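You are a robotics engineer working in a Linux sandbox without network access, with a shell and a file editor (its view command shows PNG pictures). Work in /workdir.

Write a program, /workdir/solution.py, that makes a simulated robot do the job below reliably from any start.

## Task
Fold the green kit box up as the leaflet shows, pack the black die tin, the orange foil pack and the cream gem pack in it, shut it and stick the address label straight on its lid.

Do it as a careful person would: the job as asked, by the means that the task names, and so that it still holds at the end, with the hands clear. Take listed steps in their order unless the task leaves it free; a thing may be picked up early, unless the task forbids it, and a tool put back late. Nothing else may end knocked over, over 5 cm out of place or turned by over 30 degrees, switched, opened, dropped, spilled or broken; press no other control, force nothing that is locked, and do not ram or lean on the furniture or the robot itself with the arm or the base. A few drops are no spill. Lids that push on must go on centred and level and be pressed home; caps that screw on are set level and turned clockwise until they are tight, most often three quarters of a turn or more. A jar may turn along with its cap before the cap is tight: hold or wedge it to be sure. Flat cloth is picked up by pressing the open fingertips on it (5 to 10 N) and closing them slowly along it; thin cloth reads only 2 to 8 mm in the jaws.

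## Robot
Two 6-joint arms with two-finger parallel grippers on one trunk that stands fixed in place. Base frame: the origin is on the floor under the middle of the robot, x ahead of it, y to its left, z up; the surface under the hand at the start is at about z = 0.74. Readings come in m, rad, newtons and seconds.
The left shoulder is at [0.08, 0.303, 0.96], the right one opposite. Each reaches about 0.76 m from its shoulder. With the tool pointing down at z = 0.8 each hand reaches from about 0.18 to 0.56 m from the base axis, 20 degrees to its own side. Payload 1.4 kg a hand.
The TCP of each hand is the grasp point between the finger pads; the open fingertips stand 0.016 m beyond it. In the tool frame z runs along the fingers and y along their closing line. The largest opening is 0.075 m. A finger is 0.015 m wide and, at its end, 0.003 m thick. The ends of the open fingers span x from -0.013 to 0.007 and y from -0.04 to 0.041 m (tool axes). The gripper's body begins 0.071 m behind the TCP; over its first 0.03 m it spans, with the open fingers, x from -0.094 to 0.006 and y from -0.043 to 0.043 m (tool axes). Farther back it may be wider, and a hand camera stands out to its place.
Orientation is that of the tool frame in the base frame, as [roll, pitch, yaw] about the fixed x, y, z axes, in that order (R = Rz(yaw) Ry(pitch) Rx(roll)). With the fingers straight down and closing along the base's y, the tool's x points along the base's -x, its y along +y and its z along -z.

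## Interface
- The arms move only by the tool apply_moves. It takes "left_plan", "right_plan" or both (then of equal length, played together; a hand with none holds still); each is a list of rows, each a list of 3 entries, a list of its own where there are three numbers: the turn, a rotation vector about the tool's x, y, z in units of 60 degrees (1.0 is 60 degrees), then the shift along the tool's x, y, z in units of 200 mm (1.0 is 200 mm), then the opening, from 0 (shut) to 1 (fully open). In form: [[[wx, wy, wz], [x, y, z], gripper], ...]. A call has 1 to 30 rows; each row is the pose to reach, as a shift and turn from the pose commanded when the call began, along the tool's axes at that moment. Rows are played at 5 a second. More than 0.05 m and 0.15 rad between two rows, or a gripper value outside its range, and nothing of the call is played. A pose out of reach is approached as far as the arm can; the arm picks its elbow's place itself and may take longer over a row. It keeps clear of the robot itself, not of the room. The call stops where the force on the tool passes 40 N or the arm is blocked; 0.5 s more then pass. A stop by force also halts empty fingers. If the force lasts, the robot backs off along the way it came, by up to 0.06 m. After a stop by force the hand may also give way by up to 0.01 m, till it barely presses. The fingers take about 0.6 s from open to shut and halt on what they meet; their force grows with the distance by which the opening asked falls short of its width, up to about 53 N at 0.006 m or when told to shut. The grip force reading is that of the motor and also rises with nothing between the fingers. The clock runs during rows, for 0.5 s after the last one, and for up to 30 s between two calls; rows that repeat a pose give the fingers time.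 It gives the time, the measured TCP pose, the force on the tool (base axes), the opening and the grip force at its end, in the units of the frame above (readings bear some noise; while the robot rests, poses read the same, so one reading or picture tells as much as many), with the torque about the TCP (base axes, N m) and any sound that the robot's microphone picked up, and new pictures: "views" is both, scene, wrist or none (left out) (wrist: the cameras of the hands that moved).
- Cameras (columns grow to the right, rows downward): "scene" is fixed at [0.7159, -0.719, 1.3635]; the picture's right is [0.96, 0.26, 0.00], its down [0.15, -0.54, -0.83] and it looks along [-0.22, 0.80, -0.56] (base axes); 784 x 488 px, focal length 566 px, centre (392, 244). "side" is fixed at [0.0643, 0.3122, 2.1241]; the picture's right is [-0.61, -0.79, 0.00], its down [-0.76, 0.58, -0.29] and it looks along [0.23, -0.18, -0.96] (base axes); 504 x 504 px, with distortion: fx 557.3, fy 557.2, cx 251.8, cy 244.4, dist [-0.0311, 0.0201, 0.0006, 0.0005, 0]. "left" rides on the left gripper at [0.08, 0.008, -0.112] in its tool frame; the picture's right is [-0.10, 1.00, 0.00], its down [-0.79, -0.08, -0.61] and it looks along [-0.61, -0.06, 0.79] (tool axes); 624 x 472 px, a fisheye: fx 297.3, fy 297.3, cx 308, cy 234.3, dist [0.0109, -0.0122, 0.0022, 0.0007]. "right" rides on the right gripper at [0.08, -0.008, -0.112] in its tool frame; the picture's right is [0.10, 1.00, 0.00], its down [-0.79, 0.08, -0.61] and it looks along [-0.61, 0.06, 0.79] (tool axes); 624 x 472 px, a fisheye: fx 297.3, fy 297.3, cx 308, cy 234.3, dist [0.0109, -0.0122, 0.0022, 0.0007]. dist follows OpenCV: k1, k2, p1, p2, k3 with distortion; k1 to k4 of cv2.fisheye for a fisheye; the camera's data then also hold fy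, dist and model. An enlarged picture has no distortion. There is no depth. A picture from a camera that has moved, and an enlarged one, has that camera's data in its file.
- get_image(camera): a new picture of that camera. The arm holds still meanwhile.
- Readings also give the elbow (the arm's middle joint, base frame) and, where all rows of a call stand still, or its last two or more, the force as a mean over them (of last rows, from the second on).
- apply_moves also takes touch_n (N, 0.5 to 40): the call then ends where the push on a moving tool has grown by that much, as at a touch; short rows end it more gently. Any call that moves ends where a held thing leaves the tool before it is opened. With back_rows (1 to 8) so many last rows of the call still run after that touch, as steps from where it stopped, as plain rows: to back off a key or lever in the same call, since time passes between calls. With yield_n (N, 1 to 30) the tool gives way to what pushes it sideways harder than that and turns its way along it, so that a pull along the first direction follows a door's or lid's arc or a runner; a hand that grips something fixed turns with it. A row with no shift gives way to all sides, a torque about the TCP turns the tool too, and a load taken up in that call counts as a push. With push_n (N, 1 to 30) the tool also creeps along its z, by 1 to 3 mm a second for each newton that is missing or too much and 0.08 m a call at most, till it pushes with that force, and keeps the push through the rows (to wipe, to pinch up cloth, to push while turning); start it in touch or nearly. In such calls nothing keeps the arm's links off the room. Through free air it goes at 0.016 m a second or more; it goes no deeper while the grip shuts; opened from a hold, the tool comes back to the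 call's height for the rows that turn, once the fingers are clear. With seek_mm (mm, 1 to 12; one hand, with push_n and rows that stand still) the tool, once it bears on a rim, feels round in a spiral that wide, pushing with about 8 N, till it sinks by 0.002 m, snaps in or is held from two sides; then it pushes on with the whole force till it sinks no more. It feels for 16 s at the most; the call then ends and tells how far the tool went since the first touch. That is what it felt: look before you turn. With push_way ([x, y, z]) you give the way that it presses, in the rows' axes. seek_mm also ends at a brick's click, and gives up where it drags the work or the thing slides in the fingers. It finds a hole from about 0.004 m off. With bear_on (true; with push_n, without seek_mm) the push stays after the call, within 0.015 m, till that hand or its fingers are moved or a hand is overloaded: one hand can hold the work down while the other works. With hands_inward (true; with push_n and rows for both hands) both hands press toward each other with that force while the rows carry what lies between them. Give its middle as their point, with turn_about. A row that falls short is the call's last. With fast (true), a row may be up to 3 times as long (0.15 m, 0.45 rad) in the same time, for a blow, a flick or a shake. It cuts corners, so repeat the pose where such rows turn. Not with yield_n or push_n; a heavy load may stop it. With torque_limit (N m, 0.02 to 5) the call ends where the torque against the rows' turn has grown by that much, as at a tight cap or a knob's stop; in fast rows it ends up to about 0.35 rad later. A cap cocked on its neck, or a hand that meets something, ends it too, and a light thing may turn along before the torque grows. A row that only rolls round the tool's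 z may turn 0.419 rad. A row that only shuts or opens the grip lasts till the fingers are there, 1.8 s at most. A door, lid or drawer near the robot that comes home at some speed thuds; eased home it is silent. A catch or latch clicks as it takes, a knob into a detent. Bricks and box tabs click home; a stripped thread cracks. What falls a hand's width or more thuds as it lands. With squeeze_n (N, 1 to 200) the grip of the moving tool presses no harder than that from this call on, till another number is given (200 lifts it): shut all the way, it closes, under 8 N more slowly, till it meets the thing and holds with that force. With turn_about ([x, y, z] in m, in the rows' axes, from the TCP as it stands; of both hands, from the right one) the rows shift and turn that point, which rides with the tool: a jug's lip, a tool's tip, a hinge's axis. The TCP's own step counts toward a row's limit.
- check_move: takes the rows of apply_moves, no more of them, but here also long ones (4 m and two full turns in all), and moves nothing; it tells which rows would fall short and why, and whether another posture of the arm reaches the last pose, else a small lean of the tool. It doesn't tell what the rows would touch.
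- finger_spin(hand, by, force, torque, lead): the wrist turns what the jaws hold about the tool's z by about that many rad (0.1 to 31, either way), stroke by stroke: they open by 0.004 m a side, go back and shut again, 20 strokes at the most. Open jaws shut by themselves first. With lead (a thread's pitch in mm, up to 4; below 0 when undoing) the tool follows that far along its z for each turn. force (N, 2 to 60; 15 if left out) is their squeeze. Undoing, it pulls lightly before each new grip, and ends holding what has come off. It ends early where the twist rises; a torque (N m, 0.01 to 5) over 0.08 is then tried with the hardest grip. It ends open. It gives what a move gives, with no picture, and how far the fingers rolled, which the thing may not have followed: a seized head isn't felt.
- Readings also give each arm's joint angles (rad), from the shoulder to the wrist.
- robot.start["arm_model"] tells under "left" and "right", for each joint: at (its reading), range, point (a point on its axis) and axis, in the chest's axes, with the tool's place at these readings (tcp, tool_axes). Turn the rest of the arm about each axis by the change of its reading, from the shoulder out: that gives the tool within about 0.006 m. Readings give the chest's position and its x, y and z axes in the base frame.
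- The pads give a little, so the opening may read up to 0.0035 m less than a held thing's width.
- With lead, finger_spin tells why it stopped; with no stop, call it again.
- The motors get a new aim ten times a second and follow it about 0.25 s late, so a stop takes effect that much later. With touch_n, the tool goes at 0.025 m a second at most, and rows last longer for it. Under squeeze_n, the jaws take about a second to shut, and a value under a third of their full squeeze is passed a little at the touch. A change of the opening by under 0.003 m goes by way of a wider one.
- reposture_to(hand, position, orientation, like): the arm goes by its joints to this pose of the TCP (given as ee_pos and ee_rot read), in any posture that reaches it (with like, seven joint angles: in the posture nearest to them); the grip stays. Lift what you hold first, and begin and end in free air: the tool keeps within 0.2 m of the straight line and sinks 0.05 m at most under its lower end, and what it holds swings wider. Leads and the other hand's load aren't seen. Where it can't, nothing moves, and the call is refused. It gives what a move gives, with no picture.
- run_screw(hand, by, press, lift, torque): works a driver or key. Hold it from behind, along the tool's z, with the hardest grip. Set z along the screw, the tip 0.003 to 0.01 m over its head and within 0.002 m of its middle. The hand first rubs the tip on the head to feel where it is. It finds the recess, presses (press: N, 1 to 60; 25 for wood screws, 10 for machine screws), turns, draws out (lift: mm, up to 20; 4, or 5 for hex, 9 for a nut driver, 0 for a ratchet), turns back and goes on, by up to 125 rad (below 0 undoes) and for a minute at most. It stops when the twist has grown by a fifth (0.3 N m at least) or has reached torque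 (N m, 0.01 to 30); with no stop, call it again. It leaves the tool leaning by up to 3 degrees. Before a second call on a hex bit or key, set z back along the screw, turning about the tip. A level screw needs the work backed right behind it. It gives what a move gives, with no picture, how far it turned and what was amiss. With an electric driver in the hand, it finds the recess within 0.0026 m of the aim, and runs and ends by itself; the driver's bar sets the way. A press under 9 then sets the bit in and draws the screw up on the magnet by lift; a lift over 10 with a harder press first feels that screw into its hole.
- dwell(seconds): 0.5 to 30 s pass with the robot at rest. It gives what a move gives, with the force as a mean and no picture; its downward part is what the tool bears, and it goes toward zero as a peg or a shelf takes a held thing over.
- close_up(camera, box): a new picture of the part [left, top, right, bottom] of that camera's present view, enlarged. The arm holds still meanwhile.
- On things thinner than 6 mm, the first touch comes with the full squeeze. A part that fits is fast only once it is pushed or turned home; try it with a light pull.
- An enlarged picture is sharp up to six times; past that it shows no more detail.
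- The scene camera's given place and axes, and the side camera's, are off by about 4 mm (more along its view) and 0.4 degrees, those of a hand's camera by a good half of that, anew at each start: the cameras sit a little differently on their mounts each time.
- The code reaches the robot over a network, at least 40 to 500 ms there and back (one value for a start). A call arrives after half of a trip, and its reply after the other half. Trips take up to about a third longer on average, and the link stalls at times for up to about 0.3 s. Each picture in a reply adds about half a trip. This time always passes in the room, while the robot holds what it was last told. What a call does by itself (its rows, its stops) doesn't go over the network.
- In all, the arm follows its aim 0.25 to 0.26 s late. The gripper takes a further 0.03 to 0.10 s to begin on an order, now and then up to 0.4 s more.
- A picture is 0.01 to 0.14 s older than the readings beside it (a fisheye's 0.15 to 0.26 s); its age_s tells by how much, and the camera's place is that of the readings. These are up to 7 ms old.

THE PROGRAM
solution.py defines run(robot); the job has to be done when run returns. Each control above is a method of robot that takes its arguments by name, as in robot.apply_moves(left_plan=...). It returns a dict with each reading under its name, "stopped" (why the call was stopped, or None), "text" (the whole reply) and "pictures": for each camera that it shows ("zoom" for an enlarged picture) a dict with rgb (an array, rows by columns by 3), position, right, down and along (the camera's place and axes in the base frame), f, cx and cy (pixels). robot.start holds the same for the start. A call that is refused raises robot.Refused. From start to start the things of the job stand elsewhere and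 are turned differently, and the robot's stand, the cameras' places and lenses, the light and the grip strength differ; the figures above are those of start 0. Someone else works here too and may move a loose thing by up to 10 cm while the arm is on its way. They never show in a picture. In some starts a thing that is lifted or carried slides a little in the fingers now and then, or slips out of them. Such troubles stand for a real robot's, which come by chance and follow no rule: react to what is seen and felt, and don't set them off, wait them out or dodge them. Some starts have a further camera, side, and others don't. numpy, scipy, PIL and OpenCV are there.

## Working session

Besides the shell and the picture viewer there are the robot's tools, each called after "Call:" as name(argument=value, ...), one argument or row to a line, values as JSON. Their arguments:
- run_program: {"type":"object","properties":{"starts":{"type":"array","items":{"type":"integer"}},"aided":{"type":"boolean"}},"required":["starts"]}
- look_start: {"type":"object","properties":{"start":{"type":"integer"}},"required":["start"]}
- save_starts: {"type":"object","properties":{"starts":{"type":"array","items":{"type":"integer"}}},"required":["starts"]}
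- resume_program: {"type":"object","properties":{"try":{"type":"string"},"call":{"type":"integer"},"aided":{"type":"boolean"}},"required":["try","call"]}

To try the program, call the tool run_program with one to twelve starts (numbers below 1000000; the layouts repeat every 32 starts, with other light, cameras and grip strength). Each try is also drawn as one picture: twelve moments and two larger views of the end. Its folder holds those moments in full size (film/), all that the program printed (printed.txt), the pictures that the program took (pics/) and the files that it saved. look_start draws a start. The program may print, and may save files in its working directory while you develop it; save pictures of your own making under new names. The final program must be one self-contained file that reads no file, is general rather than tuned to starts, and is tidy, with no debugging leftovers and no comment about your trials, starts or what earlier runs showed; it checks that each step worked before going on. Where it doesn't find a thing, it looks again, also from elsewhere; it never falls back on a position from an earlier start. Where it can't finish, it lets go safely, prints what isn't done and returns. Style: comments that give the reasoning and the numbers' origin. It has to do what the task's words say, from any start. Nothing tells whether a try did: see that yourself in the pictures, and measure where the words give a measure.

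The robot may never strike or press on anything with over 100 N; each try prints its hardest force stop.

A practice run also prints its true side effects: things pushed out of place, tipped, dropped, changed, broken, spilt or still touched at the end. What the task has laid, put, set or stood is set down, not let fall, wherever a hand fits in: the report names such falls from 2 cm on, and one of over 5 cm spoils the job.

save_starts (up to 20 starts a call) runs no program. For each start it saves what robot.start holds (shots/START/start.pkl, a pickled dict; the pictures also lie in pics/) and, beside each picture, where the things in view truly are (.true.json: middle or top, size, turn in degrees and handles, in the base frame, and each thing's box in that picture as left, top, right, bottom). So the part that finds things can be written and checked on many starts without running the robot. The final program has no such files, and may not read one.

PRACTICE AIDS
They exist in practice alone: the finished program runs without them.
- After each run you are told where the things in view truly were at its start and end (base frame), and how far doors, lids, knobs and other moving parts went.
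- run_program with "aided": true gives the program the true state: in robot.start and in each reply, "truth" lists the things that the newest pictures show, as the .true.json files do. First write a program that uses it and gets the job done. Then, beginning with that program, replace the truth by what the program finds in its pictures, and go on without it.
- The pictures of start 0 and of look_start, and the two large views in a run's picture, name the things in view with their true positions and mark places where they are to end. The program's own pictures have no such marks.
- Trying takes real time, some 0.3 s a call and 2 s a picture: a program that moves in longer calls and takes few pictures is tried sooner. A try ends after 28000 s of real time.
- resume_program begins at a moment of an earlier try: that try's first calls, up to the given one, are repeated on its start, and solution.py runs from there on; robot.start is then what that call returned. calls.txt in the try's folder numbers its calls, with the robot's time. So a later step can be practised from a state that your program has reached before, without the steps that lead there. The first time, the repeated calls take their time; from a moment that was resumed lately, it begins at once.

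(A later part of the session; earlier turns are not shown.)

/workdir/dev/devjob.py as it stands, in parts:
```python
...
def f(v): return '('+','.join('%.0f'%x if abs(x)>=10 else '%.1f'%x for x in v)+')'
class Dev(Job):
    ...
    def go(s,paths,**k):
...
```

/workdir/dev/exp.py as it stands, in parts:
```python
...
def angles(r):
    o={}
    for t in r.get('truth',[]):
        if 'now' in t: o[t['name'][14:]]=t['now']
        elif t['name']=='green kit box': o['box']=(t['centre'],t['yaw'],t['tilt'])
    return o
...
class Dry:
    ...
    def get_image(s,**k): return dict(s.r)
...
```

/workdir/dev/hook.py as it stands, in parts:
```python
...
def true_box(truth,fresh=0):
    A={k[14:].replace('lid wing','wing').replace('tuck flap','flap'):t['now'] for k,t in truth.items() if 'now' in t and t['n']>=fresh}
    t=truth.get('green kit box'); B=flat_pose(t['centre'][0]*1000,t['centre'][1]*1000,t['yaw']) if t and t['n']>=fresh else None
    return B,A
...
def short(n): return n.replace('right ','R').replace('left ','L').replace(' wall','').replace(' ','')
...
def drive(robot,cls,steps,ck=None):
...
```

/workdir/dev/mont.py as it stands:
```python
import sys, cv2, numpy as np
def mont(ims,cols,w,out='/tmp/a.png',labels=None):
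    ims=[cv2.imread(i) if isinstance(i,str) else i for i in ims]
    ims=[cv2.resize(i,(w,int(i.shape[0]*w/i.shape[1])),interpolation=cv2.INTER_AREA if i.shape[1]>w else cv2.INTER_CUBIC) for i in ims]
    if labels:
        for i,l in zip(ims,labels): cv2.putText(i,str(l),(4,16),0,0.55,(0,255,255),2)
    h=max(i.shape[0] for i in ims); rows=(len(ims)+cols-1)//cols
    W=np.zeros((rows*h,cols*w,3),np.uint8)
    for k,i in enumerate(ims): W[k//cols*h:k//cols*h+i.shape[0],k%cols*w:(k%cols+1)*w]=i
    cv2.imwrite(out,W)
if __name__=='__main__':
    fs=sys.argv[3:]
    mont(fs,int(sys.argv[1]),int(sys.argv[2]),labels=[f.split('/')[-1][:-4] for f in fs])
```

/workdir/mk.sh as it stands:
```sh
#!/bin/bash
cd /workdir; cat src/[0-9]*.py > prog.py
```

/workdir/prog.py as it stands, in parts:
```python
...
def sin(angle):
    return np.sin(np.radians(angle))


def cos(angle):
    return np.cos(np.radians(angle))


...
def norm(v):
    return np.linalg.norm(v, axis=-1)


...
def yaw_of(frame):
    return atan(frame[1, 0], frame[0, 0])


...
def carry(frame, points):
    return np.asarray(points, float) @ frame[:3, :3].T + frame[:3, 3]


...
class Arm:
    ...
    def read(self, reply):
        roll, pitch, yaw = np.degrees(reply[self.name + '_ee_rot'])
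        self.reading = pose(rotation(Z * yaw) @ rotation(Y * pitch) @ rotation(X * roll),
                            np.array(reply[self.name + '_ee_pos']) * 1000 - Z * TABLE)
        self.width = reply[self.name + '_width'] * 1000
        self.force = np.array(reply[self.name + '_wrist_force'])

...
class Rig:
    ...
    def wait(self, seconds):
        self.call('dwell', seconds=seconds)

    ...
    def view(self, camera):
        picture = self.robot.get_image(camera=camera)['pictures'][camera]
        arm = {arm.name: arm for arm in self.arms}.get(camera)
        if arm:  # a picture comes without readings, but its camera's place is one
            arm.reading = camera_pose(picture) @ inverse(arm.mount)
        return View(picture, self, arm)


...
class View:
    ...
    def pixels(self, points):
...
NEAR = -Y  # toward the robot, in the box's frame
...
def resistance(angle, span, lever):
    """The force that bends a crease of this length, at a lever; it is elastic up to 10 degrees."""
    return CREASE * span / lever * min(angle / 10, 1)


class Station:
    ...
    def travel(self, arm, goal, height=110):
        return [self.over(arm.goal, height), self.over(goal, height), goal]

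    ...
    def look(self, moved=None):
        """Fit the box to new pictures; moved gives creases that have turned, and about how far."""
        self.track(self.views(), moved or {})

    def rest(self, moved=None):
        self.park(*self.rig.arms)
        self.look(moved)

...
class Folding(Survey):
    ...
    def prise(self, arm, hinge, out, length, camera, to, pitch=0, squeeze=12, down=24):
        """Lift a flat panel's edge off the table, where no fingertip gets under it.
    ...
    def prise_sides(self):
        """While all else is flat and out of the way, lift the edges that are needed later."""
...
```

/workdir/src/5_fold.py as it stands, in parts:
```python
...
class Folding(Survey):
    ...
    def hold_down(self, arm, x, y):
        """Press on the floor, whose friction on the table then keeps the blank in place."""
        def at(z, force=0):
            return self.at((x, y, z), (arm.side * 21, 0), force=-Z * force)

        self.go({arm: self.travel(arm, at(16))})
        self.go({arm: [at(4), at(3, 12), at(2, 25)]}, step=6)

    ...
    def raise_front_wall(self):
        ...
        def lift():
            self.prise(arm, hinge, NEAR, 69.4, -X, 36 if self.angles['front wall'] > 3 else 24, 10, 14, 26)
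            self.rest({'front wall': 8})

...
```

```bash
cd /workdir && cat runs/061_start0/log.txt | cut -c1-220; ls runs/061_start0 runs/061_start0/film | head -40; grep -n "^def " dev/st.py
```

```text
  . 202 pinch R (95,90,37) e(0.7,-2.1,-0) r0 F(0,-1,-1) w30.4
  . 203 pinch R (95,90,37) e(2.4,-3.3,-2.2) r1 F(0,-0,-2) w2.0
  . 204 turn R (95,64,47) e(-2.4,-1.3,-1.6) r1 F(-3,4,4) w2.0
 look 207 0.81 887 (399,95,-92) err (-2.0,16,-2.0) back 14/14 Rbackear 82/88
  . 208 pinch L (-95,86,44) e(0,-0.9,-0.7) r5 F(1,4,-0) w30.4
  . 209 pinch L (-95,86,44) e(-0.6,-1.2,-1.2) r5 F(0,2,0) w2.0
  . 210 release R (102,24,91) e(0.1,-0.6,-2.1) r0 F(-4,3,-2) w21.9
  . 211 raise_back_wall R (220,-30,110) e(1.1,0.3,-0.3) r1 F(1,0,-1) w0.0
  . 212 turn L (-95,27,37) e(1.2,2.8,2.5) r1 F(-1,1,6) w2.0
 look 215 0.69 872 (397,94,-91) err (-1.3,14,-2.7) back 80/81 Rbackear 77/? Rwing -2/? Lbackear 77/89
  . 216 raise_back_wall L (-97,30,37) e(1.6,1.3,1.1) r1 F(-1,3,8) w2.0
 look 219 0.70 884 (397,94,-91) err (-1.2,14,-3.2) back 81/82 Lbackear 77/89
  . 220 lift_wall R (248,-12,25) e(-0.3,1.3,1.5) r0 F(0,-1,2) w0.0
  . 221 lift_wall R (239,-12,17) e(-1.6,-0.3,1) r0 F(2,1,2) w0.0
  . 222 lift_wall R (92,-12,97) e(-3.3,0,3.8) r1 F(4,-2,3) w0.0
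 look 225 0.51 641 (397,94,-91) err (-1.0,14,-3.2) Rfrontear 81/88 Rbackear 75/88 Router 82/84 Rwalltop 92/8 Rinner 93/28 Lbackear 77/89
  . 226 roll_wall R (92,-12,89) e(-3.7,-6.3,-0.6) r1 F(2,-0,4) w25.0
  . 227 roll_wall R (82,-12,81) e(0.5,-6.7,-3.5) r2 F(3,-3,10) w25.3
  . 228 roll_wall R (79,-12,68) e(-1.4,-4.5,0.1) r1 F(2,-2,13) w24.3
  . 229 roll_wall R (57,-12,55) e(-2.6,-1.5,0.7) r1 F(3,-4,4) w43.3
  . 230 roll_wall R (73,-12,31) e(-1.8,-0.2,12) r1 F(4,-6,25) w28.1
  . 231 squeeze_wall R (95,-12,26) e(-6.6,4.8,16) r2 F(2,-6,29) w24.7
  . 232 squeeze_wall R (95,-12,19) e(-6.9,5.1,11) r2 F(2,-4,27) w29.1
  . 233 release R (95,-36,74) e(-2.5,4.3,-3.6) r2 F(-2,4,-9) w32.0
  . 234 square_front R (75,-82,55) e(0.1,2,2.9) r1 F(1,-0,3) w0.0
  . 235 square_front R (75,-63,55) e(-0.8,7.5,3.8) r2 F(-0,-0,1) w0.0
  . 236 square_front R (75,-80,100) e(1.4,0.7,-1.9) r0 F(-3,2,-1) w0.0
  . 237 seat_wall R (90,-8,79) e(-1,-0.1,1.6) r1 F(-0,0,1) w0.0
  . 238 seat_wall R (90,-8,72) e(1.4,-8.1,-8) r2 F(-0,1,1) w0.0
  . 239 seat_wall R (90,-8,72) e(1.1,-14,-15) r4 F(-1,-0,2) w0.0
  . 240 seat_wall R (90,-8,100) e(0,-1,-4.3) r1 F(2,-2,-1) w0.0
  . 242 release L (-97,-21,66) e(1,1.8,0.4) r0 F(-1,-1,2) w22.1
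 look 246 0.72 1167 (384,78,-98) err (-1.9,15,-0.3) front 73/? back 36/? Rfrontear 87/81 Rbackear 88/77 Router 44/44 Rwalltop 32/29 Rinner 60/62 Lfrontear 87/67
== lock_right call 246 t 392
  . 247 pinch R (45,-75,46) e(-0.8,-2.6,-1.7) r1 F(2,-1,2) w29.9
  . 248 pinch R (45,-75,46) e(-1.5,-0.7,-0.7) r1 F(2,0,1) w2.6
  . 249 hold_front R (45,-61,47) e(-3.8,16,4.1) r6 F(3,-6,13) w2.7
 look 252 0.59 663 (412,80,-97) err (-2.5,17,4.5) front 76/78 lid -3/? Rfrontear 87/81 Rbackear 84/77 Rinner 60/63 Lfrontear 86/68
  . 253 lift_wall L (-249,-16,24) e(-0.5,-0.3,1.3) r0 F(-0,-1,1) w0.0
  . 254 lift_wall L (-240,-16,16) e(0.5,-0.5,0.1) r0 F(-7,4,-0) w0.0
  . 255 lift_wall L (-92,-16,97) e(3.4,-0.5,2.6) r1 F(-1,-1,3) w0.0
 look 258 0.61 724 (410,79,-96) err (-2.1,18,1.3) Rfrontear 86/81 Rbackear 80/? Rwalltop 32/29 Rinner 60/64 Lfrontear 82/89 Lbackear 79/89 Louter 85/90 Lwalltop 13/7 Linner 29/26
  . 259 roll_wall L (-92,-16,89) e(10,-4.5,2.9) r3 F(-0,2,6) w25.2
  . 260 roll_wall L (-82,-16,81) e(5,-4.8,0.9) r2 F(-1,2,7) w25.7
  ! 261 ['stopped in row 2 (left hand): the held thing left the tool; the commanded pose is now the measured one']
  . 262 roll_wall L (-79,-16,68) e(-3.5,-5.4,-6.6) r2 F(0,0,7) w22.6
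  . 263 roll_wall L (-57,-16,55) e(-0.3,-8.3,-5.2) r2 F(-2,-3,1) w42.8
  . 264 roll_wall L (-73,-16,31) e(-1.8,-5.4,1.5) r1 F(-0,-3,18) w27.4
  . 265 squeeze_wall L (-95,-16,26) e(1.8,0.8,3.3) r1 F(-1,-5,19) w18.4
  . 266 squeeze_wall L (-95,-16,19) e(2.6,1.7,-0.1) r1 F(-0,-1,13) w16.0
  . 267 release L (-95,-40,74) e(3.3,0.5,-2.3) r1 F(1,3,-2) w30.1
  . 268 seat_wall L (-90,-8,79) e(-1,-4.9,1) r1 F(2,1,10) w0.0
  . 269 seat_wall L (-90,-8,72) e(4,-7.1,2) r2 F(4,-4,26) w0.0
  . 270 seat_wall L (-90,-8,72) e(8.4,-10,-3.9) r3 F(3,-2,28) w0.0
  . 271 seat_wall L (-90,-8,100) e(0.6,-3.8,-4.9) r1 F(-0,-0,-2) w0.0
  . 274 release R (88,-90,91) e(0.8,-3.2,-3.3) r2 F(-3,1,-1) w21.9
 look 279 0.72 1333 (404,77,-93) err (-1.3,15,-1.4) front 65/? back 36/? Router 42/42 Rwalltop 33/29 Lfrontear 91/87 Lbackear 87/77 Louter 50/50 Lwalltop 36/29 Linner 58/63
== lock_left call 279 t 440
tip y -20  z-30:269 z0:185 z30:185 z60:185 z100:185 z140:185 z200:185
tip y -150  z-30:269 z0:185 z30:185 z60:185 z100:185 z140:185 z200:185
tip y -300  z-30:269 z0:203 z30:199 z60:227 z100:227 z140:218 z200:185
== probe call 279 t 440
runs/061_start0:
calls.txt
film
film.png
lock_left.pkl
lock_right.pkl
log.txt
pics
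printed.txt
probe.pkl
rec.pkl
solution.py

runs/061_start0/film:
00_334s.png
01_334s.png
02_340s.png
03_351s.png
04_353s.png
05_360s.png
06_393s.png
07_402s.png
08_409s.png
09_433s.png
10_441s.png
11_456s.png
3:def attitude(cam,lean):
6:def spot(B,p,lean=(0,0),cam=NEAR,width=0,point=(0,0,16),force=(0,0,0)):
9:def side(h): return 1 if h.name=='right' else -1
10:def other(rig,h): return rig.L if h is rig.R else rig.R
11:def hand(rig,s): return rig.R if s>0 else rig.L
12:def aside(rig,h,x=200,y=-20,z=130): return spot(rig.B,(side(h)*x,y,z),(side(h)*10,0))
13:def rise(rig,h,z=110):
16:def travel(rig,h,g,z=110):
20:def prise(rig,h,hinge,out,length,cam,top,pitch=0,squeeze=12,down=24,now=0,z=110,seek=False):
38:def holder(rig,h,p,f=0,l=22,cam=NEAR): return spot(rig.B,p,(side(h)*l,0),cam,force=(0,0,-f))
39:def press(rig,h,p,f=25,z=110,l=22,cam=NEAR):
42:def elastic(a): return np.minimum(a/10,1)
44:def name(s,n): return ('right ' if s>0 else 'left ')+n
45:def expect(rig,n,a):
47:def fold(rig,h,hinge,out,length,span,cam,to,leans,z=110,r1=None,peek=False,preload=0,z0=1,wait=0,extra=0):
62:def prise_all(rig):
69:def back_ears(rig):
76:def front_wall(rig):
86:def yaw_of(B): return np.arctan2(B[1,0],B[0,0])
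87:def wrap(a): return (a+np.pi)%(2*np.pi)-np.pi
88:def drag(rig,turn,shift,f=8):
97:def place(rig,x,y):
103:def pinch(rig,h,g,gap=30,squeeze=200,z=110,back=35):
107:def unpinch(rig,h,gap=22,back=45):
109:def front_ear(rig,s,to=153):
123:def raise_back(rig,h,to=88,half=46):
138:def roll(rig,h,y=-12,peek=True,d0=13,N0=14):
156:def squeeze(rig,h,y=-12):
161:def seat(rig,h,y=-8,forces=(12,22)):
168:def square_front(rig,h):
172:def hold_front(rig,h,f=10,x=55,v=42,lean=30):
176:def clear(rig):
179:def reachable(rig,h,gs):
187:def find_good(rig,n):
190:def pack(rig,n):
207:def wing(rig,s,to=154,peek=True):
219:def wings(rig):
224:def lidframe(b,l,f): return unfold({'back wall':b,'lid':l,'tuck flap':f})
225:def states(rig,h,names,rows,at,msg,more=None):
230:def flap(rig,h,to=108):
242:def shut(rig,h,to=110):
262:def label_truth(rig,cam='side'):
266:def label_pick(rig,lean=40):
277:def label_lay(rig,lean=60,free=83):
```

```bash
cd /workdir && sed -n 120,176p dev/st.py; sed -n 262,294p dev/st.py; cat dev/drv.py | head -63; ls runs
```

```text
    rig.go({h:[at(a,0) for a in np.linspace(to-15,70,4)]+[at(70,0,110)]})
    expect(rig,name(s,'front ear'),85); rig.busy=('front wall',); unpinch(rig,o); rig.busy=()
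    rig.go({h:[rise(rig,h),aside(rig,h)],o:[rise(rig,o),aside(rig,o)]}); look(rig)
def raise_back(rig,h,to=88,half=46):
    o=other(rig,h); B=rig.B; rig.busy=('back ear',)
    def at(k,a,lean,u,v,down=3):
        F=unfold({'back wall':a})['back wall']
        return spot(B,app(F,(side(k)*95.5,61.5+v,1.5+u)),(0,-lean),force=(0,0,-down))
    def turn(k,a0,a1,lean,u,v):
        for a in np.linspace(a0,a1,8)[1:] if rig.dry else ():
            expect(rig,'back wall',a); rig.go({k:[at(k,a,lean+a-a0,u,v)]})
        if not rig.dry: rig.go({k:[at(k,a,lean+a-a0,u,v) for a in np.linspace(a0,a1,8)[1:]]})
        rep(rig,k,'turned'); look(rig)
    pinch(rig,o,at(o,0,5,28,32,0)); turn(o,0,half,5,28,32); B=rig.B; a=rig.ang['back wall']
    pinch(rig,h,at(h,a,a-43,36,32,0),z=140); unpinch(rig,o,back=60)
    rig.go({o:[spot(B,(side(o)*140,-10,120),(side(o)*10,-35)),spot(B,(side(o)*220,-30,110),(side(o)*10,-20))]})
    turn(h,a,to,a-43,36,32)
    rig.go({h:[h.goal.but(force=(0,0,-9))]}); rep(rig,h,'held'); look(rig); rig.busy=()
def roll(rig,h,y=-12,peek=True,d0=13,N0=14):
    s=side(h); B=rig.B; sg=-s*np.sign(attitude(NEAR,(0,0))[0,1]); N=[name(s,n) for n in ('outer wall','wall top','inner wall')]; rig.busy=N
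    def at(a,b,c,d,lean,w=0,f=0,off=2.7,dz=0,pitch=24,along=0,inward=0):
        F=unfold(dict(zip(N,(a,b,c))))[N[2]]; p=app(F,(s*(174.1+d),y,1.5-off))+[0,0,dz]
        if w is None: w=min(75,(99-s*p[0])/cd(lean))
        return spot(B,p,(s*lean,-pitch),NEAR,w,(min(6,pitch/3),sg*(w/2+1),16),F[:3,2]*f+F[:3,0]*s*along-[s*inward,0,0])
    c0=rig.ang[N[2]]
    def edge(a,b,c,over,f=0,dz=0,pitch=10):
        F=unfold(dict(zip(N,(a,b,c))))[N[2]]
        return spot(B,app(F,(s*(241.2-over),y,0))+[0,0,dz],(s*32,-pitch),NEAR,0,(0,sg*4.5,4),F[:3,2]*f)
    rig.go({h:travel(rig,h,edge(0,0,c0,-10,dz=8))})
    rig.go({h:[edge(0,0,c0,-8),edge(0,0,c0,4)]},step=0.006); rep(rig,h,'under')
    parts=[[edge(4,2,c0+4,4,1),edge(12,3,c0+5,4,1.5),edge(24,3,c0+5,4,1.5,pitch=14),edge(36,3,c0+5,4,1.5,pitch=18)],[at(52,3,c0+5,52,32,f=2),at(65,3,c0+5,46,32,f=2),at(78,3,c0+5,36,30,f=2),at(90,4,c0+5,d0+8,30,f=3)],
      [at(90,12,22,d0,30,25,f=N0,along=-4)],[at(90,30,22,d0,30,25,f=N0,along=-2),at(90,50,22,d0,30,25,f=N0)],[at(90,70,22,d0,30,25,f=N0,inward=2),at(90,90,22,d0,30,None,f=N0,inward=6)],
      [at(90,90,24,26,22,None,f=8,inward=6),at(90,90,28,38,12,None,f=6,inward=5)],[at(90,90,50,42,0,None,f=5,inward=4),at(90,90,68,44,0,None,f=5,inward=4)]]
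    for p in parts:
        rig.go({h:p}); rep(rig,h,'roll')
    look(rig,'side',True)
def squeeze(rig,h,y=-12):
    s=side(h); at=lambda z,w=0,f=0: spot(rig.B,(s*95,y,z),(0,-24),NEAR,w,force=(0,0,-f))
    rig.go({h:[at(28,16),at(26,0)]},squeeze_n=30); rep(rig,h,'shut'); look(rig,'side',True)
    rig.go({h:[at(24,0,4),at(22,0,8),at(19,0,8)]},squeeze_n=8); rep(rig,h,'eased'); look(rig,'side',True)
    for n in ('outer wall','wall top','inner wall'): expect(rig,name(s,n),90)
def seat(rig,h,y=-8,forces=(12,22)):
    s=side(h); rig.busy=[name(s,n) for n in ('outer wall','wall top','inner wall')]
    at=lambda z,f=0: spot(rig.B,(s*90,y,z),(0,-8),s*X,0,force=(0,0,-f))
    rig.go({h:[rise(rig,h,95),at(95),at(79)]})
    for f in forces:
        rig.go({h:[at(73,f/4),at(72,f)]},step=0.004); rep(rig,h,'seat'); look(rig,'side',True)
    rig.go({h:[at(100)]}); look(rig)
def square_front(rig,h):
    s=side(h); at=lambda y,z,f=0: spot(rig.B,(s*75,y,z),(s*20,-15),s*X,0,force=(0,f,0))
    rig.busy=('front wall',); rig.go({h:[rise(rig,h,100),at(-82,100),at(-82,55)]})
    rig.go({h:[at(-68,55),at(-63,55,3)]},step=0.007); look(rig); rig.go({h:[at(-80,55),at(-80,100)]}); look(rig)
def hold_front(rig,h,f=10,x=55,v=42,lean=30):
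    s=side(h); B=rig.B; rig.busy=('front wall',)
    def at(a,f=0): return spot(B,app(unfold({'front wall':a})['front wall'],(s*x,-61.5-v,1.5)),(s*lean,a-90),s*X,force=(0,0,-f))
    pinch(rig,h,at(rig.ang['front wall'])); expect(rig,'front wall',90); rig.go({h:[at(90,f/2),at(90,f)]}); rep(rig,h,'front held'); look(rig); rig.busy=()
def clear(rig):
def label_truth(rig,cam='side'):
    r=rig.robot.get_image(camera=cam)
    for t in r['truth']:
        if 'label' in t['name'] and 'feeder' not in t['name']: print('  label',{k:v for k,v in t.items() if k not in('name','box')})
def label_pick(rig,lean=40):
    h=rig.R; t=[t for t in TRUE5 if t['name']=='address label'][0]; Lf=pose(rz(rad(t['yaw'])),t['centre'])
    at=lambda y,z,w: spot(Lf,(0,y,z),(0,-lean),-X,w)
    g=at(-33,-2,34)
    def see(n):
        rep(rig,h,n)
        if not rig.dry: rig.robot.get_image(camera='right'); snap(rig,'scene',app(h.pose,TIP),0.08); label_truth(rig)
    rig.go({h:travel(rig,h,g.shifted(-g.T[:3,2]*0.04),160)}); rig.go({h:[g]},step=0.01); see('in')
    rig.go({h:[at(-32,2,22),at(-30,6,10),at(-29,8,0)]}); see('shut')
    rig.go({h:[at(-17,30,0)]},step=0.006); see('half')
    rig.go({h:[at(-4,58,0),at(-4,90,0)]},step=0.006); see('off')
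def label_lay(rig,lean=60,free=83):
    h=rig.R; o=rig.L; B=rig.B; phi=90-lean; Z=70.5; y=8
    at=lambda x,z,w=0: spot(B,(x,y,Z+z),(lean,0),NEAR,w)
    def see(n):
        rep(rig,h,n)
        if not rig.dry: rig.robot.get_image(camera='right'); rig.robot.get_image(camera='left'); snap(rig,'scene',app(B,[0,0.008,0.08]),0.09); label_truth(rig)
    a=phi+7; x0,z0=-45+free*cd(a),free*sd(a)
    rig.go({h:[rise(rig,h,190),at(x0+60,120),at(x0,z0+15)],o:[spot(B,(-120,0,190),(-25,0),-X)]}); see('over')
    rig.go({h:[at(x0,z0-1)]},step=0.005); see('touch')
    rig.go({h:[at(15+(free-60)*cd(phi),(free-60)*sd(phi)+1)]},step=0.006); see('laid')
    rig.busy=('lid',)
    P=lambda x,z,f=0: spot(B,(x,y,Z+z),(-30,0),-X,0,force=(0,0,-f))
    rig.go({o:[P(-10,30),P(-10,6)]}); rig.go({o:[P(-10,0,3),P(-10,0,8)]},step=0.005); rep(rig,o,'press')
    g=h.goal; rig.go({h:[g.but(grip=12/75)]},hold=2); see('open')
    rig.go({h:[g.but(grip=12/75).shifted(B[:3,:3]@[0.03,0,0.004])]},step=0.006); see('out')
    rig.go({h:[h.goal.shifted([0,0,0.05]),aside(rig,h,z=160)]})
    rig.go({o:[P(-10,15),P(35,30),P(35,6)]}); rig.go({o:[P(35,0,3),P(35,0,8)]},step=0.005)
    rig.go({o:[P(35,15),spot(B,(-120,0,190),(-25,0),-X)]}); see('done'); look(rig)
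from exp import *
from mot2 import *
import copy
class Count:
    """counts the calls, as calls.txt does"""
    def __init__(s,robot,n=0): s.robot=robot; s.n=n; s.start=robot.start; s.Refused=robot.Refused
    def __getattr__(s,k):
        f=getattr(s.robot,k)
        def g(**a): s.n+=1; return f(**a)
        return g
def mkrig(robot,ck=None):
    dry=isinstance(robot,Dry)
    if not dry: quiet()
    s=pickle.load(open('/workdir/shots/5/start.pkl','rb'))
    rig=Rig2(Count(robot),s['arm_model'],np.array(s['chest position'])); cal5(rig); rig.dry=dry; rig.B=B5; rig.ang={}
    rig.busy=()
    if dry:
        from clear import clearance,wrist
        def watch(sol):
            for h,rows in sol.items():
                m={}
                for G,q,g in rows:
                    for k,v in clearance(inv(rig.B)@g.T,g.grip*75,rig.ang,app(inv(rig.B),wrist(h.kin,q))).items(): m[k]=min(m.get(k,99),v)
                bad={f'{k[0]}/{k[1]}':round(v) for k,v in m.items() if v<5 and not any(b in k[1] for b in rig.busy) and not (k[0]=='tip' and k[1]=='floor')}
                if bad: print('  call',rig.robot.n+1,sys._getframe(3).f_code.co_name,sys._getframe(3).f_lineno,h.name,bad)
        rig.watch=watch
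    if ck:
        d=pickle.load(open(ck,'rb')); rig.robot.n=d['n']; rig.B=d['B']; rig.ang=d['ang']
        for h in rig.hands:
            h.cmd,h.qc,h.grip,h.goal=d[h.name]
            if dry:
                j=np.zeros(7); j[J6]=h.qc; robot.r[h.name+'_joint angles']=j; robot.put(h.name,h.cmd,h.grip); h.update(robot.r)
    return rig
def checkpoint(rig,name):
    print('== checkpoint',name,'call',rig.robot.n,'t',rig.r['clock'])
    if not rig.dry: pickle.dump(dict(n=rig.robot.n,B=rig.B,ang=rig.ang,**{h.name:(h.cmd,h.qc,h.grip,h.goal) for h in rig.hands}),open(name+'.pkl','wb'))
def look(rig,cam='side',keep=False):
    r=rig.robot.get_image(camera=cam); a=angles(r); old=dict(rig.ang); rig.ang.update(a)
    if 'box' in a and not keep:
        t=[t for t in r['truth'] if t['name']=='green kit box'][0]
        rig.B=pose(rz(rad(a['box'][1]+0.37)),[*a['box'][0][:2],0.74])
    if not rig.dry: print('  ang',{k:v for k,v in a.items() if k=='box' or abs(v-old.get(k,0))>1.2})
    return a
def where(h,B):
    return app(inv(B)@h.pose,h.goal.at if h.goal else TIP)*1000
def rep(rig,h,msg=''):
    if rig.dry: return
    B=rig.B; g=h.goal or Goal(h.pose); p=(app(inv(B)@g.T,g.at)*1000)
    print(msg,h.name[0],'goal',p.round(0),'err',(where(h,B)-p).round(1),'rot',np.degrees(B[:3,:3].T@logr(h.pose[:3,:3]@g.T[:3,:3].T)).round(1),'F',(B[:3,:3].T@h.force).round(0),'w',round(h.width*1000,1))
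def view(rig,cam='scene',at=(0,0,30),half=0.17):
    if not rig.dry: snap(rig,cam,app(rig.B,np.array(at)/1000),half)
def check(rig,paths,show=False):
    plan={}
    for h,p in paths.items():
        q=h.qc; rows=[]
        for g in p:
            try: G,q,_=rig.command(h,g,q)
            except RuntimeError: return 'ik'
            D=inv(h.cmd)@G; rows.append([(logr(D[:3,:3])/rad(60)).tolist(),(D[:3,3]/0.2).tolist(),float(g.grip)])
        plan[h.name+'_plan']=rows
    r=rig.robot.check_move(**plan)
    if show: print(r.keys(),r['text'])
    return r['text']
002_start0
003_start5
005_start5
006_start0
007_start5
008_start5
009_start5
010_start5
011_start5
012_start5
013_start5
014_start5
015_start5
016_start5
017_start5
018_start5
019_start5
020_start5
021_start5
022_start5
023_start5
024_start5
025_start5
026_start5
027_start5
028_start5
029_start5
030_start5
031_start5
032_start5
033_start5
034_start5
035_start5
036_start5
037_start5
038_start5
039_start5
040_start5
041_start5
042_start5
043_start5
044_start5
045_start5
046_start5
047_start5
048_start5
049_start5
050_start5
051_start5
052_start5
053_start5
054_start5
055_start5
056_start0
056_start13
056_start15
056_start5
057_start5
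058_start0
058_start13
058_start15
058_start4
059_start0
060_start0
061_start0
```

View /workdir/runs/061_start0/film/04_353s.png

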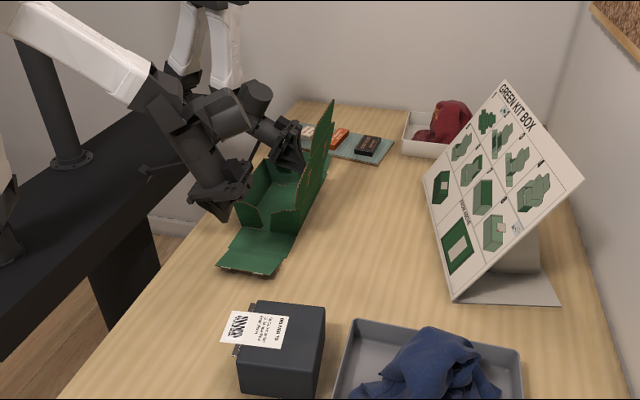

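```bash
cd /workdir && grep -n "^==" runs/059_start0/log.txt; sed -n '/== prise_sides/,/== raise_front_wall/p' runs/059_start0/log.txt | cut -c1-200
```

```text
4:== survey call 38 t 32
22:== place_blank call 86 t 115
47:== prise_sides call 122 t 180
74:== raise_front_wall call 161 t 262
103:== turn_in_ears call 201 t 334
137:== failed call 237 t 380
== prise_sides call 122 t 180
  . 123 prise L (-40,-59,17) e(-0.2,-0.2,0.3) r1 F(1,0,1) w75.0
  . 124 prise L (-40,-97,1.5) e(-0.2,-2.8,-1.8) r1 F(-1,-2,21) w74.8
  ! 125 ['stopped in row 1 (left hand): the force on the tool passed its limit at 40 N (the readings are from after the stop); the commanded pose is now the measured one']
  STOP prise 1091 Blocked('stopped in row 1 (left hand): the force on the tool passed its limit at 40 N (the readings are from after the stop); the commanded pose is no
  . 125 prise L (-40,-97,1.5) e(-0.4,-0.7,-0.5) r1 F(-1,-1,4) w71.7
  . 126 release L (-42,-100,41) e(-0.7,-0.3,-0.3) r0 F(1,0,-1) w71.7
 look 132 0.93 771 (387,89,-89) err (-1.8,15,-2.9) front -0/? back -0/? lid 0/? flap 0/? Rfrontear 1/0 Rbackear 11/9 Router -1/0 Rwalltop -0/-0 Rinner 16/14 Rwing 1/? Lfrontear -1/0 Lbackear 11/12 Lou
  . 133 prise L (-40,-59,17) e(0.7,-0,0.5) r1 F(1,0,1) w75.0
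  . 134 prise L (-40,-97,1.5) e(0.8,-3,-1.6) r1 F(-0,-1,21) w75.0
  . 135 prise L (-40,-97,1.5) e(1.1,-2.1,-1.4) r1 F(-1,1,18) w67.8
  . 136 prise L (-40,-63,3) e(1,0.1,-2.5) r0 F(-1,-2,18) w65.5
  . 137 prise L (-40,-63,73) e(0.5,0.5,0.8) r1 F(1,4,-1) w75.0
 look 141 0.91 749 (385,89,-89) err (-1.6,14,-2.5) front 5/?
  . 142 prise L (-40,-59,17) e(-0,0,1.7) r0 F(-1,1,2) w75.0
  . 143 prise L (-40,-97,1.5) e(0.1,-3.2,-1.3) r1 F(0,-1,20) w74.8
  . 144 prise L (-40,-97,1.5) e(-0.3,-2.9,-1.5) r0 F(-1,-1,21) w67.0
  . 145 prise L (-40,-64,3) e(0.1,1.3,-2.7) r1 F(-2,-2,20) w65.3
  . 146 prise L (-40,-64,73) e(0.7,-2,-2.1) r0 F(2,4,-1) w75.0
 look 150 0.93 752 (384,89,-88) err (-1.3,15,-2.2) front 14/?
  . 151 hold_down R (55,30,16) e(0.9,0.5,0.2) r1 F(0,-0,2) w0.0
  . 152 hold_down R (55,30,2) e(6.5,-2.8,-4.9) r2 F(-1,1,21) w0.0
  . 153 fold_over L (-40,-139,16) e(0.3,-1.7,2.1) r0 F(-1,0,1) w0.0
  . 154 fold_over L (-40,-123,3.5) e(-0.1,-6.7,-0.5) r1 F(-1,-6,2) w0.0
  . 155 fold_over L (-40,-21,39) e(-3.9,-7.3,-4.6) r2 F(-1,-6,2) w0.0
  . 157 fold_over L (-40,-90,103) e(-0.3,-1.3,-1.9) r1 F(-0,1,-3) w0.0
 look 161 0.81 832 (390,89,-92) err (-1.7,16,-1.0) front 78/?
== raise_front_wall call 161 t 262
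```

```bash
cd /workdir
python - <<'E'
import re
p='dev/devjob.py'; s=open(p).read()
s+='''    def peek(s,names='',cam='side'):
        n=s.rig.robot.n; s.rig.robot.get_image(camera=cam); B,A=true_box(s.rig.robot.truth,n+1)
        print('   peek',' '.join('%s %.0f'%(short(k),v) for k,v in A.items() if any(x in short(k) for x in names.split())),f([*B[:2,3],yaw_of(B)]) if B is not None else '')
        return A
    def zoom(s,p,half=110,cam='scene'):
        v=s.rig.view(cam); P=carry(s.box.place,p); x,y=v.pixels(P); r=half*v.lens['f']/norm(P-v.eye)
        s.rig.robot.close_up(camera=cam,box=[int(x-r),int(y-r*.75),int(x+r),int(y+r*.75)])
'''
open(p,'w').write(s)
p='src/5_fold.py'; s=open(p).read()
s=s.replace("else 24, 10, 14, 26)","else 24, 10, 14, 21)")
open(p,'w').write(s)
E
./mk.sh; cat > solution.py <<'E'
import sys; sys.path[:0]=['/workdir','/workdir/dev']
from devjob import *
class D(Dev):
    def exp(s):
        arm=s.left; hinge=np.array([-40,-61.5,0]); out=NEAR; length=69.4; reach=54; leans=((-15, -5), (-20, -15), (-25, -15))
        def at(angle, radius, z=0, extra=0, inward=0, push=1):
            along, ahead = out * cos(angle) + Z * sin(angle), Z * cos(angle) - out * sin(angle)
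            behind = np.interp(angle, (0, 40, 90), (0, 4, 8))
            lean = [np.interp(angle, (0, 60, 120), part) for part in zip(*leans)]
            force = ahead * (push * resistance(angle, 190, radius) + extra) - along * inward
            return s.at(hinge + along * radius - ahead * behind + Z * (1.5 + z), lean, -X, force=force)
        s.hold_down(s.right,55,30)
        s.go({arm: s.travel(arm, at(0, length + 8, 15))})
        s.go({arm: [at(0, length + 6, 2), at(0, length - 8, 2, inward=4)]}, step=6)
        s.go({arm: [at(a, np.interp(a, (10, 55), (length - 9, reach)), inward=np.interp(a, (25, 50), (4, 0))) for a in np.linspace(0, 146, 12)[1:]]})
        s.peek('front'); s.zoom((0,-30,30))
        for to,e in ((146,5),(152,8),(158,10),(164,12),(170,14)):
            s.go({arm:[at(to,reach,extra=e)]}); s.peek('front')
        s.zoom((0,-30,30))
        s.rig.wait(6)
        s.go({arm: [at(a, reach, push=0) for a in np.linspace(135, 75, 4)] + [at(75, reach, 55, push=0)]})
        s.rest({'front wall':85}); s.peek('front')
def run(robot):
    class E(D):
        def pre(s): s.rig.robot.n=150; s.look({'front wall':14})
    drive(robot,E,['pre','exp'],'/workdir/runs/059_start0/raise_front_wall.pkl')
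E
sed -n 148,153p runs/059_start0/calls.txt | cut -c1-100
```

```text
148 235.9 s get_image
149 236.1 s get_image
150 236.4 s get_image
151 239.0 s apply_moves
152 240.5 s apply_moves
153 244.6 s apply_moves
```

```bash
cd /workdir && python - <<'E'
s=open('solution.py').read()
s=s[:s.index('def run')]+'''    def pre(s):
        for to in (24,36,36):
            if s.angles['front wall']>7: break
            s.prise(s.left,np.array([-40,-61.5,0]),NEAR,69.4,-X,to,10,14,21); s.rest({'front wall':8})
def run(robot): drive(robot,D,['pre','exp'],'/workdir/runs/059_start0/prise_sides.pkl')
'''
open('solution.py','w').write(s)
E
```

```text
(no output)
```

Call:
resume_program(
  try="runs/059_start0",
  call=122,
  aided=true,
)

```text
start 0: the program ran to its end; ended at 255 s after 45 calls; force stops 0; side effects: none; picture: runs/062_start0/film.png
truly, at the start (base frame, m): green kit box middle [0.503, 0.025, 0.741], turned 60.0 degrees; black die tin middle [0.539, 0.431, 0.757], turned -96.0 degrees; green kit box inside top [0.5, 0.027, 0.743], turned 60.0 degrees; orange foil pack middle [0.446, 0.447, 0.758], turned -100.0 degrees; cream gem pack middle [0.357, 0.462, 0.757], turned -103.0 degrees; address label middle [0.499, -0.299, 0.815], turned -83.0 degrees; green kit box right lid wing middle [0.393, 0.217, 0.741], turned to 0.0 degrees (shut 90.0, open 0.0); kit goods board middle [0.446, 0.447, 0.744], turned -100.0 degrees; green kit box tuck flap middle [0.259, 0.164, 0.741], turned to -0.0 degrees (shut 90.0, open 0.0); green kit box right back ear middle [0.482, 0.178, 0.741], turned to 0.0 degrees (shut 90.0, open 0.0); green kit box lid middle [0.338, 0.119, 0.741], turned to 0.0 degrees (shut 90.0, open 0.0); label feeder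 middle [0.537, -0.294, 0.777], turned -83.0 degrees; green kit box left inner wall middle [0.4, -0.156, 0.741], turned to 0.0 degrees (shut 90.0, open 0.0); green kit box back wall middle [0.419, 0.072, 0.741], turned to -0.0 degrees (shut 90.0, open 0.0); green kit box left wall top middle [0.418, -0.124, 0.741], turned to 0.0 degrees (shut 90.0, open 0.0); green kit box right inner wall middle [0.606, 0.205, 0.741], turned to 0.0 degrees (shut 90.0, open 0.0)
truly, at the end (base frame, m): green kit box middle [0.391, 0.105, 0.742], turned -89.0 degrees; black die tin middle [0.539, 0.431, 0.757], turned -96.0 degrees; green kit box inside top [0.395, 0.105, 0.743], turned -89.0 degrees; orange foil pack middle [0.446, 0.447, 0.758], turned -100.0 degrees; cream gem pack middle [0.357, 0.462, 0.757], turned -103.0 degrees; address label middle [0.499, -0.299, 0.815], turned -83.0 degrees; green kit box right inner wall middle [0.394, -0.102, 0.75], turned to 14.4 degrees (shut 90.0, open 0.0); green kit box left front ear middle [0.312, 0.218, 0.776], turned to -44.2 degrees (shut 90.0, open 0.0); green kit box left inner wall middle [0.389, 0.312, 0.749], turned to 14.0 degrees (shut 90.0, open 0.0); green kit box right wall top middle [0.393, -0.066, 0.742], turned to -0.5 degrees (shut 90.0, open 0.0); green kit box right front ear middle [0.315, -0.011, 0.776], turned to -44.2 degrees (shut 90.0, open 0.0); green kit box left wall top middle [0.389, 0.276, 0.742], turned to -0.6 degrees (shut 90.0, open 0.0); green kit box left outer wall middle [0.39, 0.238, 0.742], turned to 0.1 degrees (shut 90.0, open 0.0); green kit box right outer wall middle [0.393, -0.028, 0.742], turned to 0.1 degrees (shut 90.0, open 0.0); green kit box right back ear middle [0.487,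 -0.016, 0.746], turned to 9.2 degrees (shut 90.0, open 0.0); green kit box left back ear middle [0.484, 0.228, 0.747], turned to 11.7 degrees (shut 90.0, open 0.0)
truly, parts that move: green kit box right lid wing turns from 90 (shut) to 0 (open) degrees: 0 at the start, 0 to 0.5 on the way, 0.4 at the end; green kit box tuck flap turns from 90 (shut) to 0 (open) degrees: -0 at the start, -0 to -0 on the way, 0 at the end; green kit box right back ear turns from 90 (shut) to 0 (open) degrees: 0 at the start, 0 to 34.2 on the way, 9.2 at the end; green kit box lid turns from 90 (shut) to 0 (open) degrees: 0 at the start, 0 to 0.1 on the way, -0 at the end; green kit box left inner wall turns from 90 (shut) to 0 (open) degrees: 0 at the start, -0.1 to 39.5 on the way, 14 at the end; green kit box back wall turns from 90 (shut) to 0 (open) degrees: -0 at the start, -0.1 to 0.1 on the way, 0 at the end; green kit box left wall top turns from 90 (shut) to 0 (open) degrees: 0 at the start, -0.6 to 2 on the way, -0.6 at the end; green kit box right inner wall turns from 90 (shut) to 0 (open) degrees: 0 at the start, 0 to 40.1 on the way, 14.4 at the end
```

```bash
cd /workdir && tail -n 28 runs/062_start0/log.txt | cut -c1-200; ls runs/062_start0/pics | grep zoom; python dev/mont.py 2 600 runs/062_start0/pics/*zoom*.png
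```

```text
  . 133 prise L (-40,-97,1.5) e(0.6,-2.5,-1.2) r1 F(1,1,18) w75.0
  . 134 prise L (-40,-97,1.5) e(1.2,-2.4,-1.5) r1 F(-1,-1,17) w67.2
  . 135 prise L (-40,-64,3) e(1.3,1.2,-2.4) r0 F(1,-1,17) w64.9
  . 136 prise L (-40,-64,73) e(0.3,0.1,-1) r0 F(2,2,-1) w75.0
 look 140 0.93 747 (386,89,-89) err (-1.5,15,-1.5) front 15/?
== pre call 140 t 220
  . 141 hold_down R (55,30,16) e(0.8,0.7,1.7) r1 F(0,0,2) w0.0
  . 142 hold_down R (55,30,2) e(5.9,-2.8,-5.1) r2 F(-0,1,23) w0.0
  . 143 exp L (-40,-139,16) e(1.3,-2.1,1.1) r0 F(-1,-0,2) w0.0
  . 144 exp L (-40,-123,3.5) e(-0.9,-6.5,-0.7) r2 F(-0,-8,2) w0.0
  . 145 exp L (-40,-21,38) e(-3,-8.5,-4.6) r2 F(-1,-6,4) w0.0
   peek Lfrontear 0 front 133 Rfrontear 0 (391,106,-89)
  ! 148 ['5.54 times; it has an f, cx and cy of its own']
  . 149 exp L (-40,-21,38) e(-3.7,-7.4,-4.7) r2 F(-2,-6,2) w0.0
   peek Lfrontear -0 front 134 Rfrontear -0 (391,106,-89)
  . 151 exp L (-40,-18,34) e(-3.9,-8.6,-4.1) r2 F(-1,-6,13) w0.0
   peek Lfrontear -9 front 140 Rfrontear -9 (391,106,-89)
  . 153 exp L (-40,-14,29) e(-4,-9.4,-3.7) r3 F(-2,-8,22) w0.0
   peek Lfrontear -24 front 146 Rfrontear -24 (391,106,-89)
  . 155 exp L (-40,-12,24) e(-3.7,-10,-3.2) r3 F(-3,-9,26) w0.0
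   peek Lfrontear -49 front 153 Rfrontear -49 (391,106,-89)
  . 157 exp L (-40,-9.7,19) e(-3.6,-10,-3.3) r2 F(-1,-7,26) w0.0
   peek Lfrontear -77 front 161 Rfrontear -77 (391,106,-89)
  ! 160 ['5.54 times; it has an f, cx and cy of its own']
  . 162 exp L (-40,-82,107) e(1.3,-0.9,-1.6) r1 F(-1,0,-1) w0.0
 look 166 0.71 733 (389,90,-91) err (-1.9,15,-2.1) front 81/? Rfrontear -1/-44 Lfrontear -1/-44
   peek Lfrontear -44 Rfrontear -44 (391,105,-89)
== exp call 167 t 253
176_zoom.json
176_zoom.png
188_zoom.json
188_zoom.png
```

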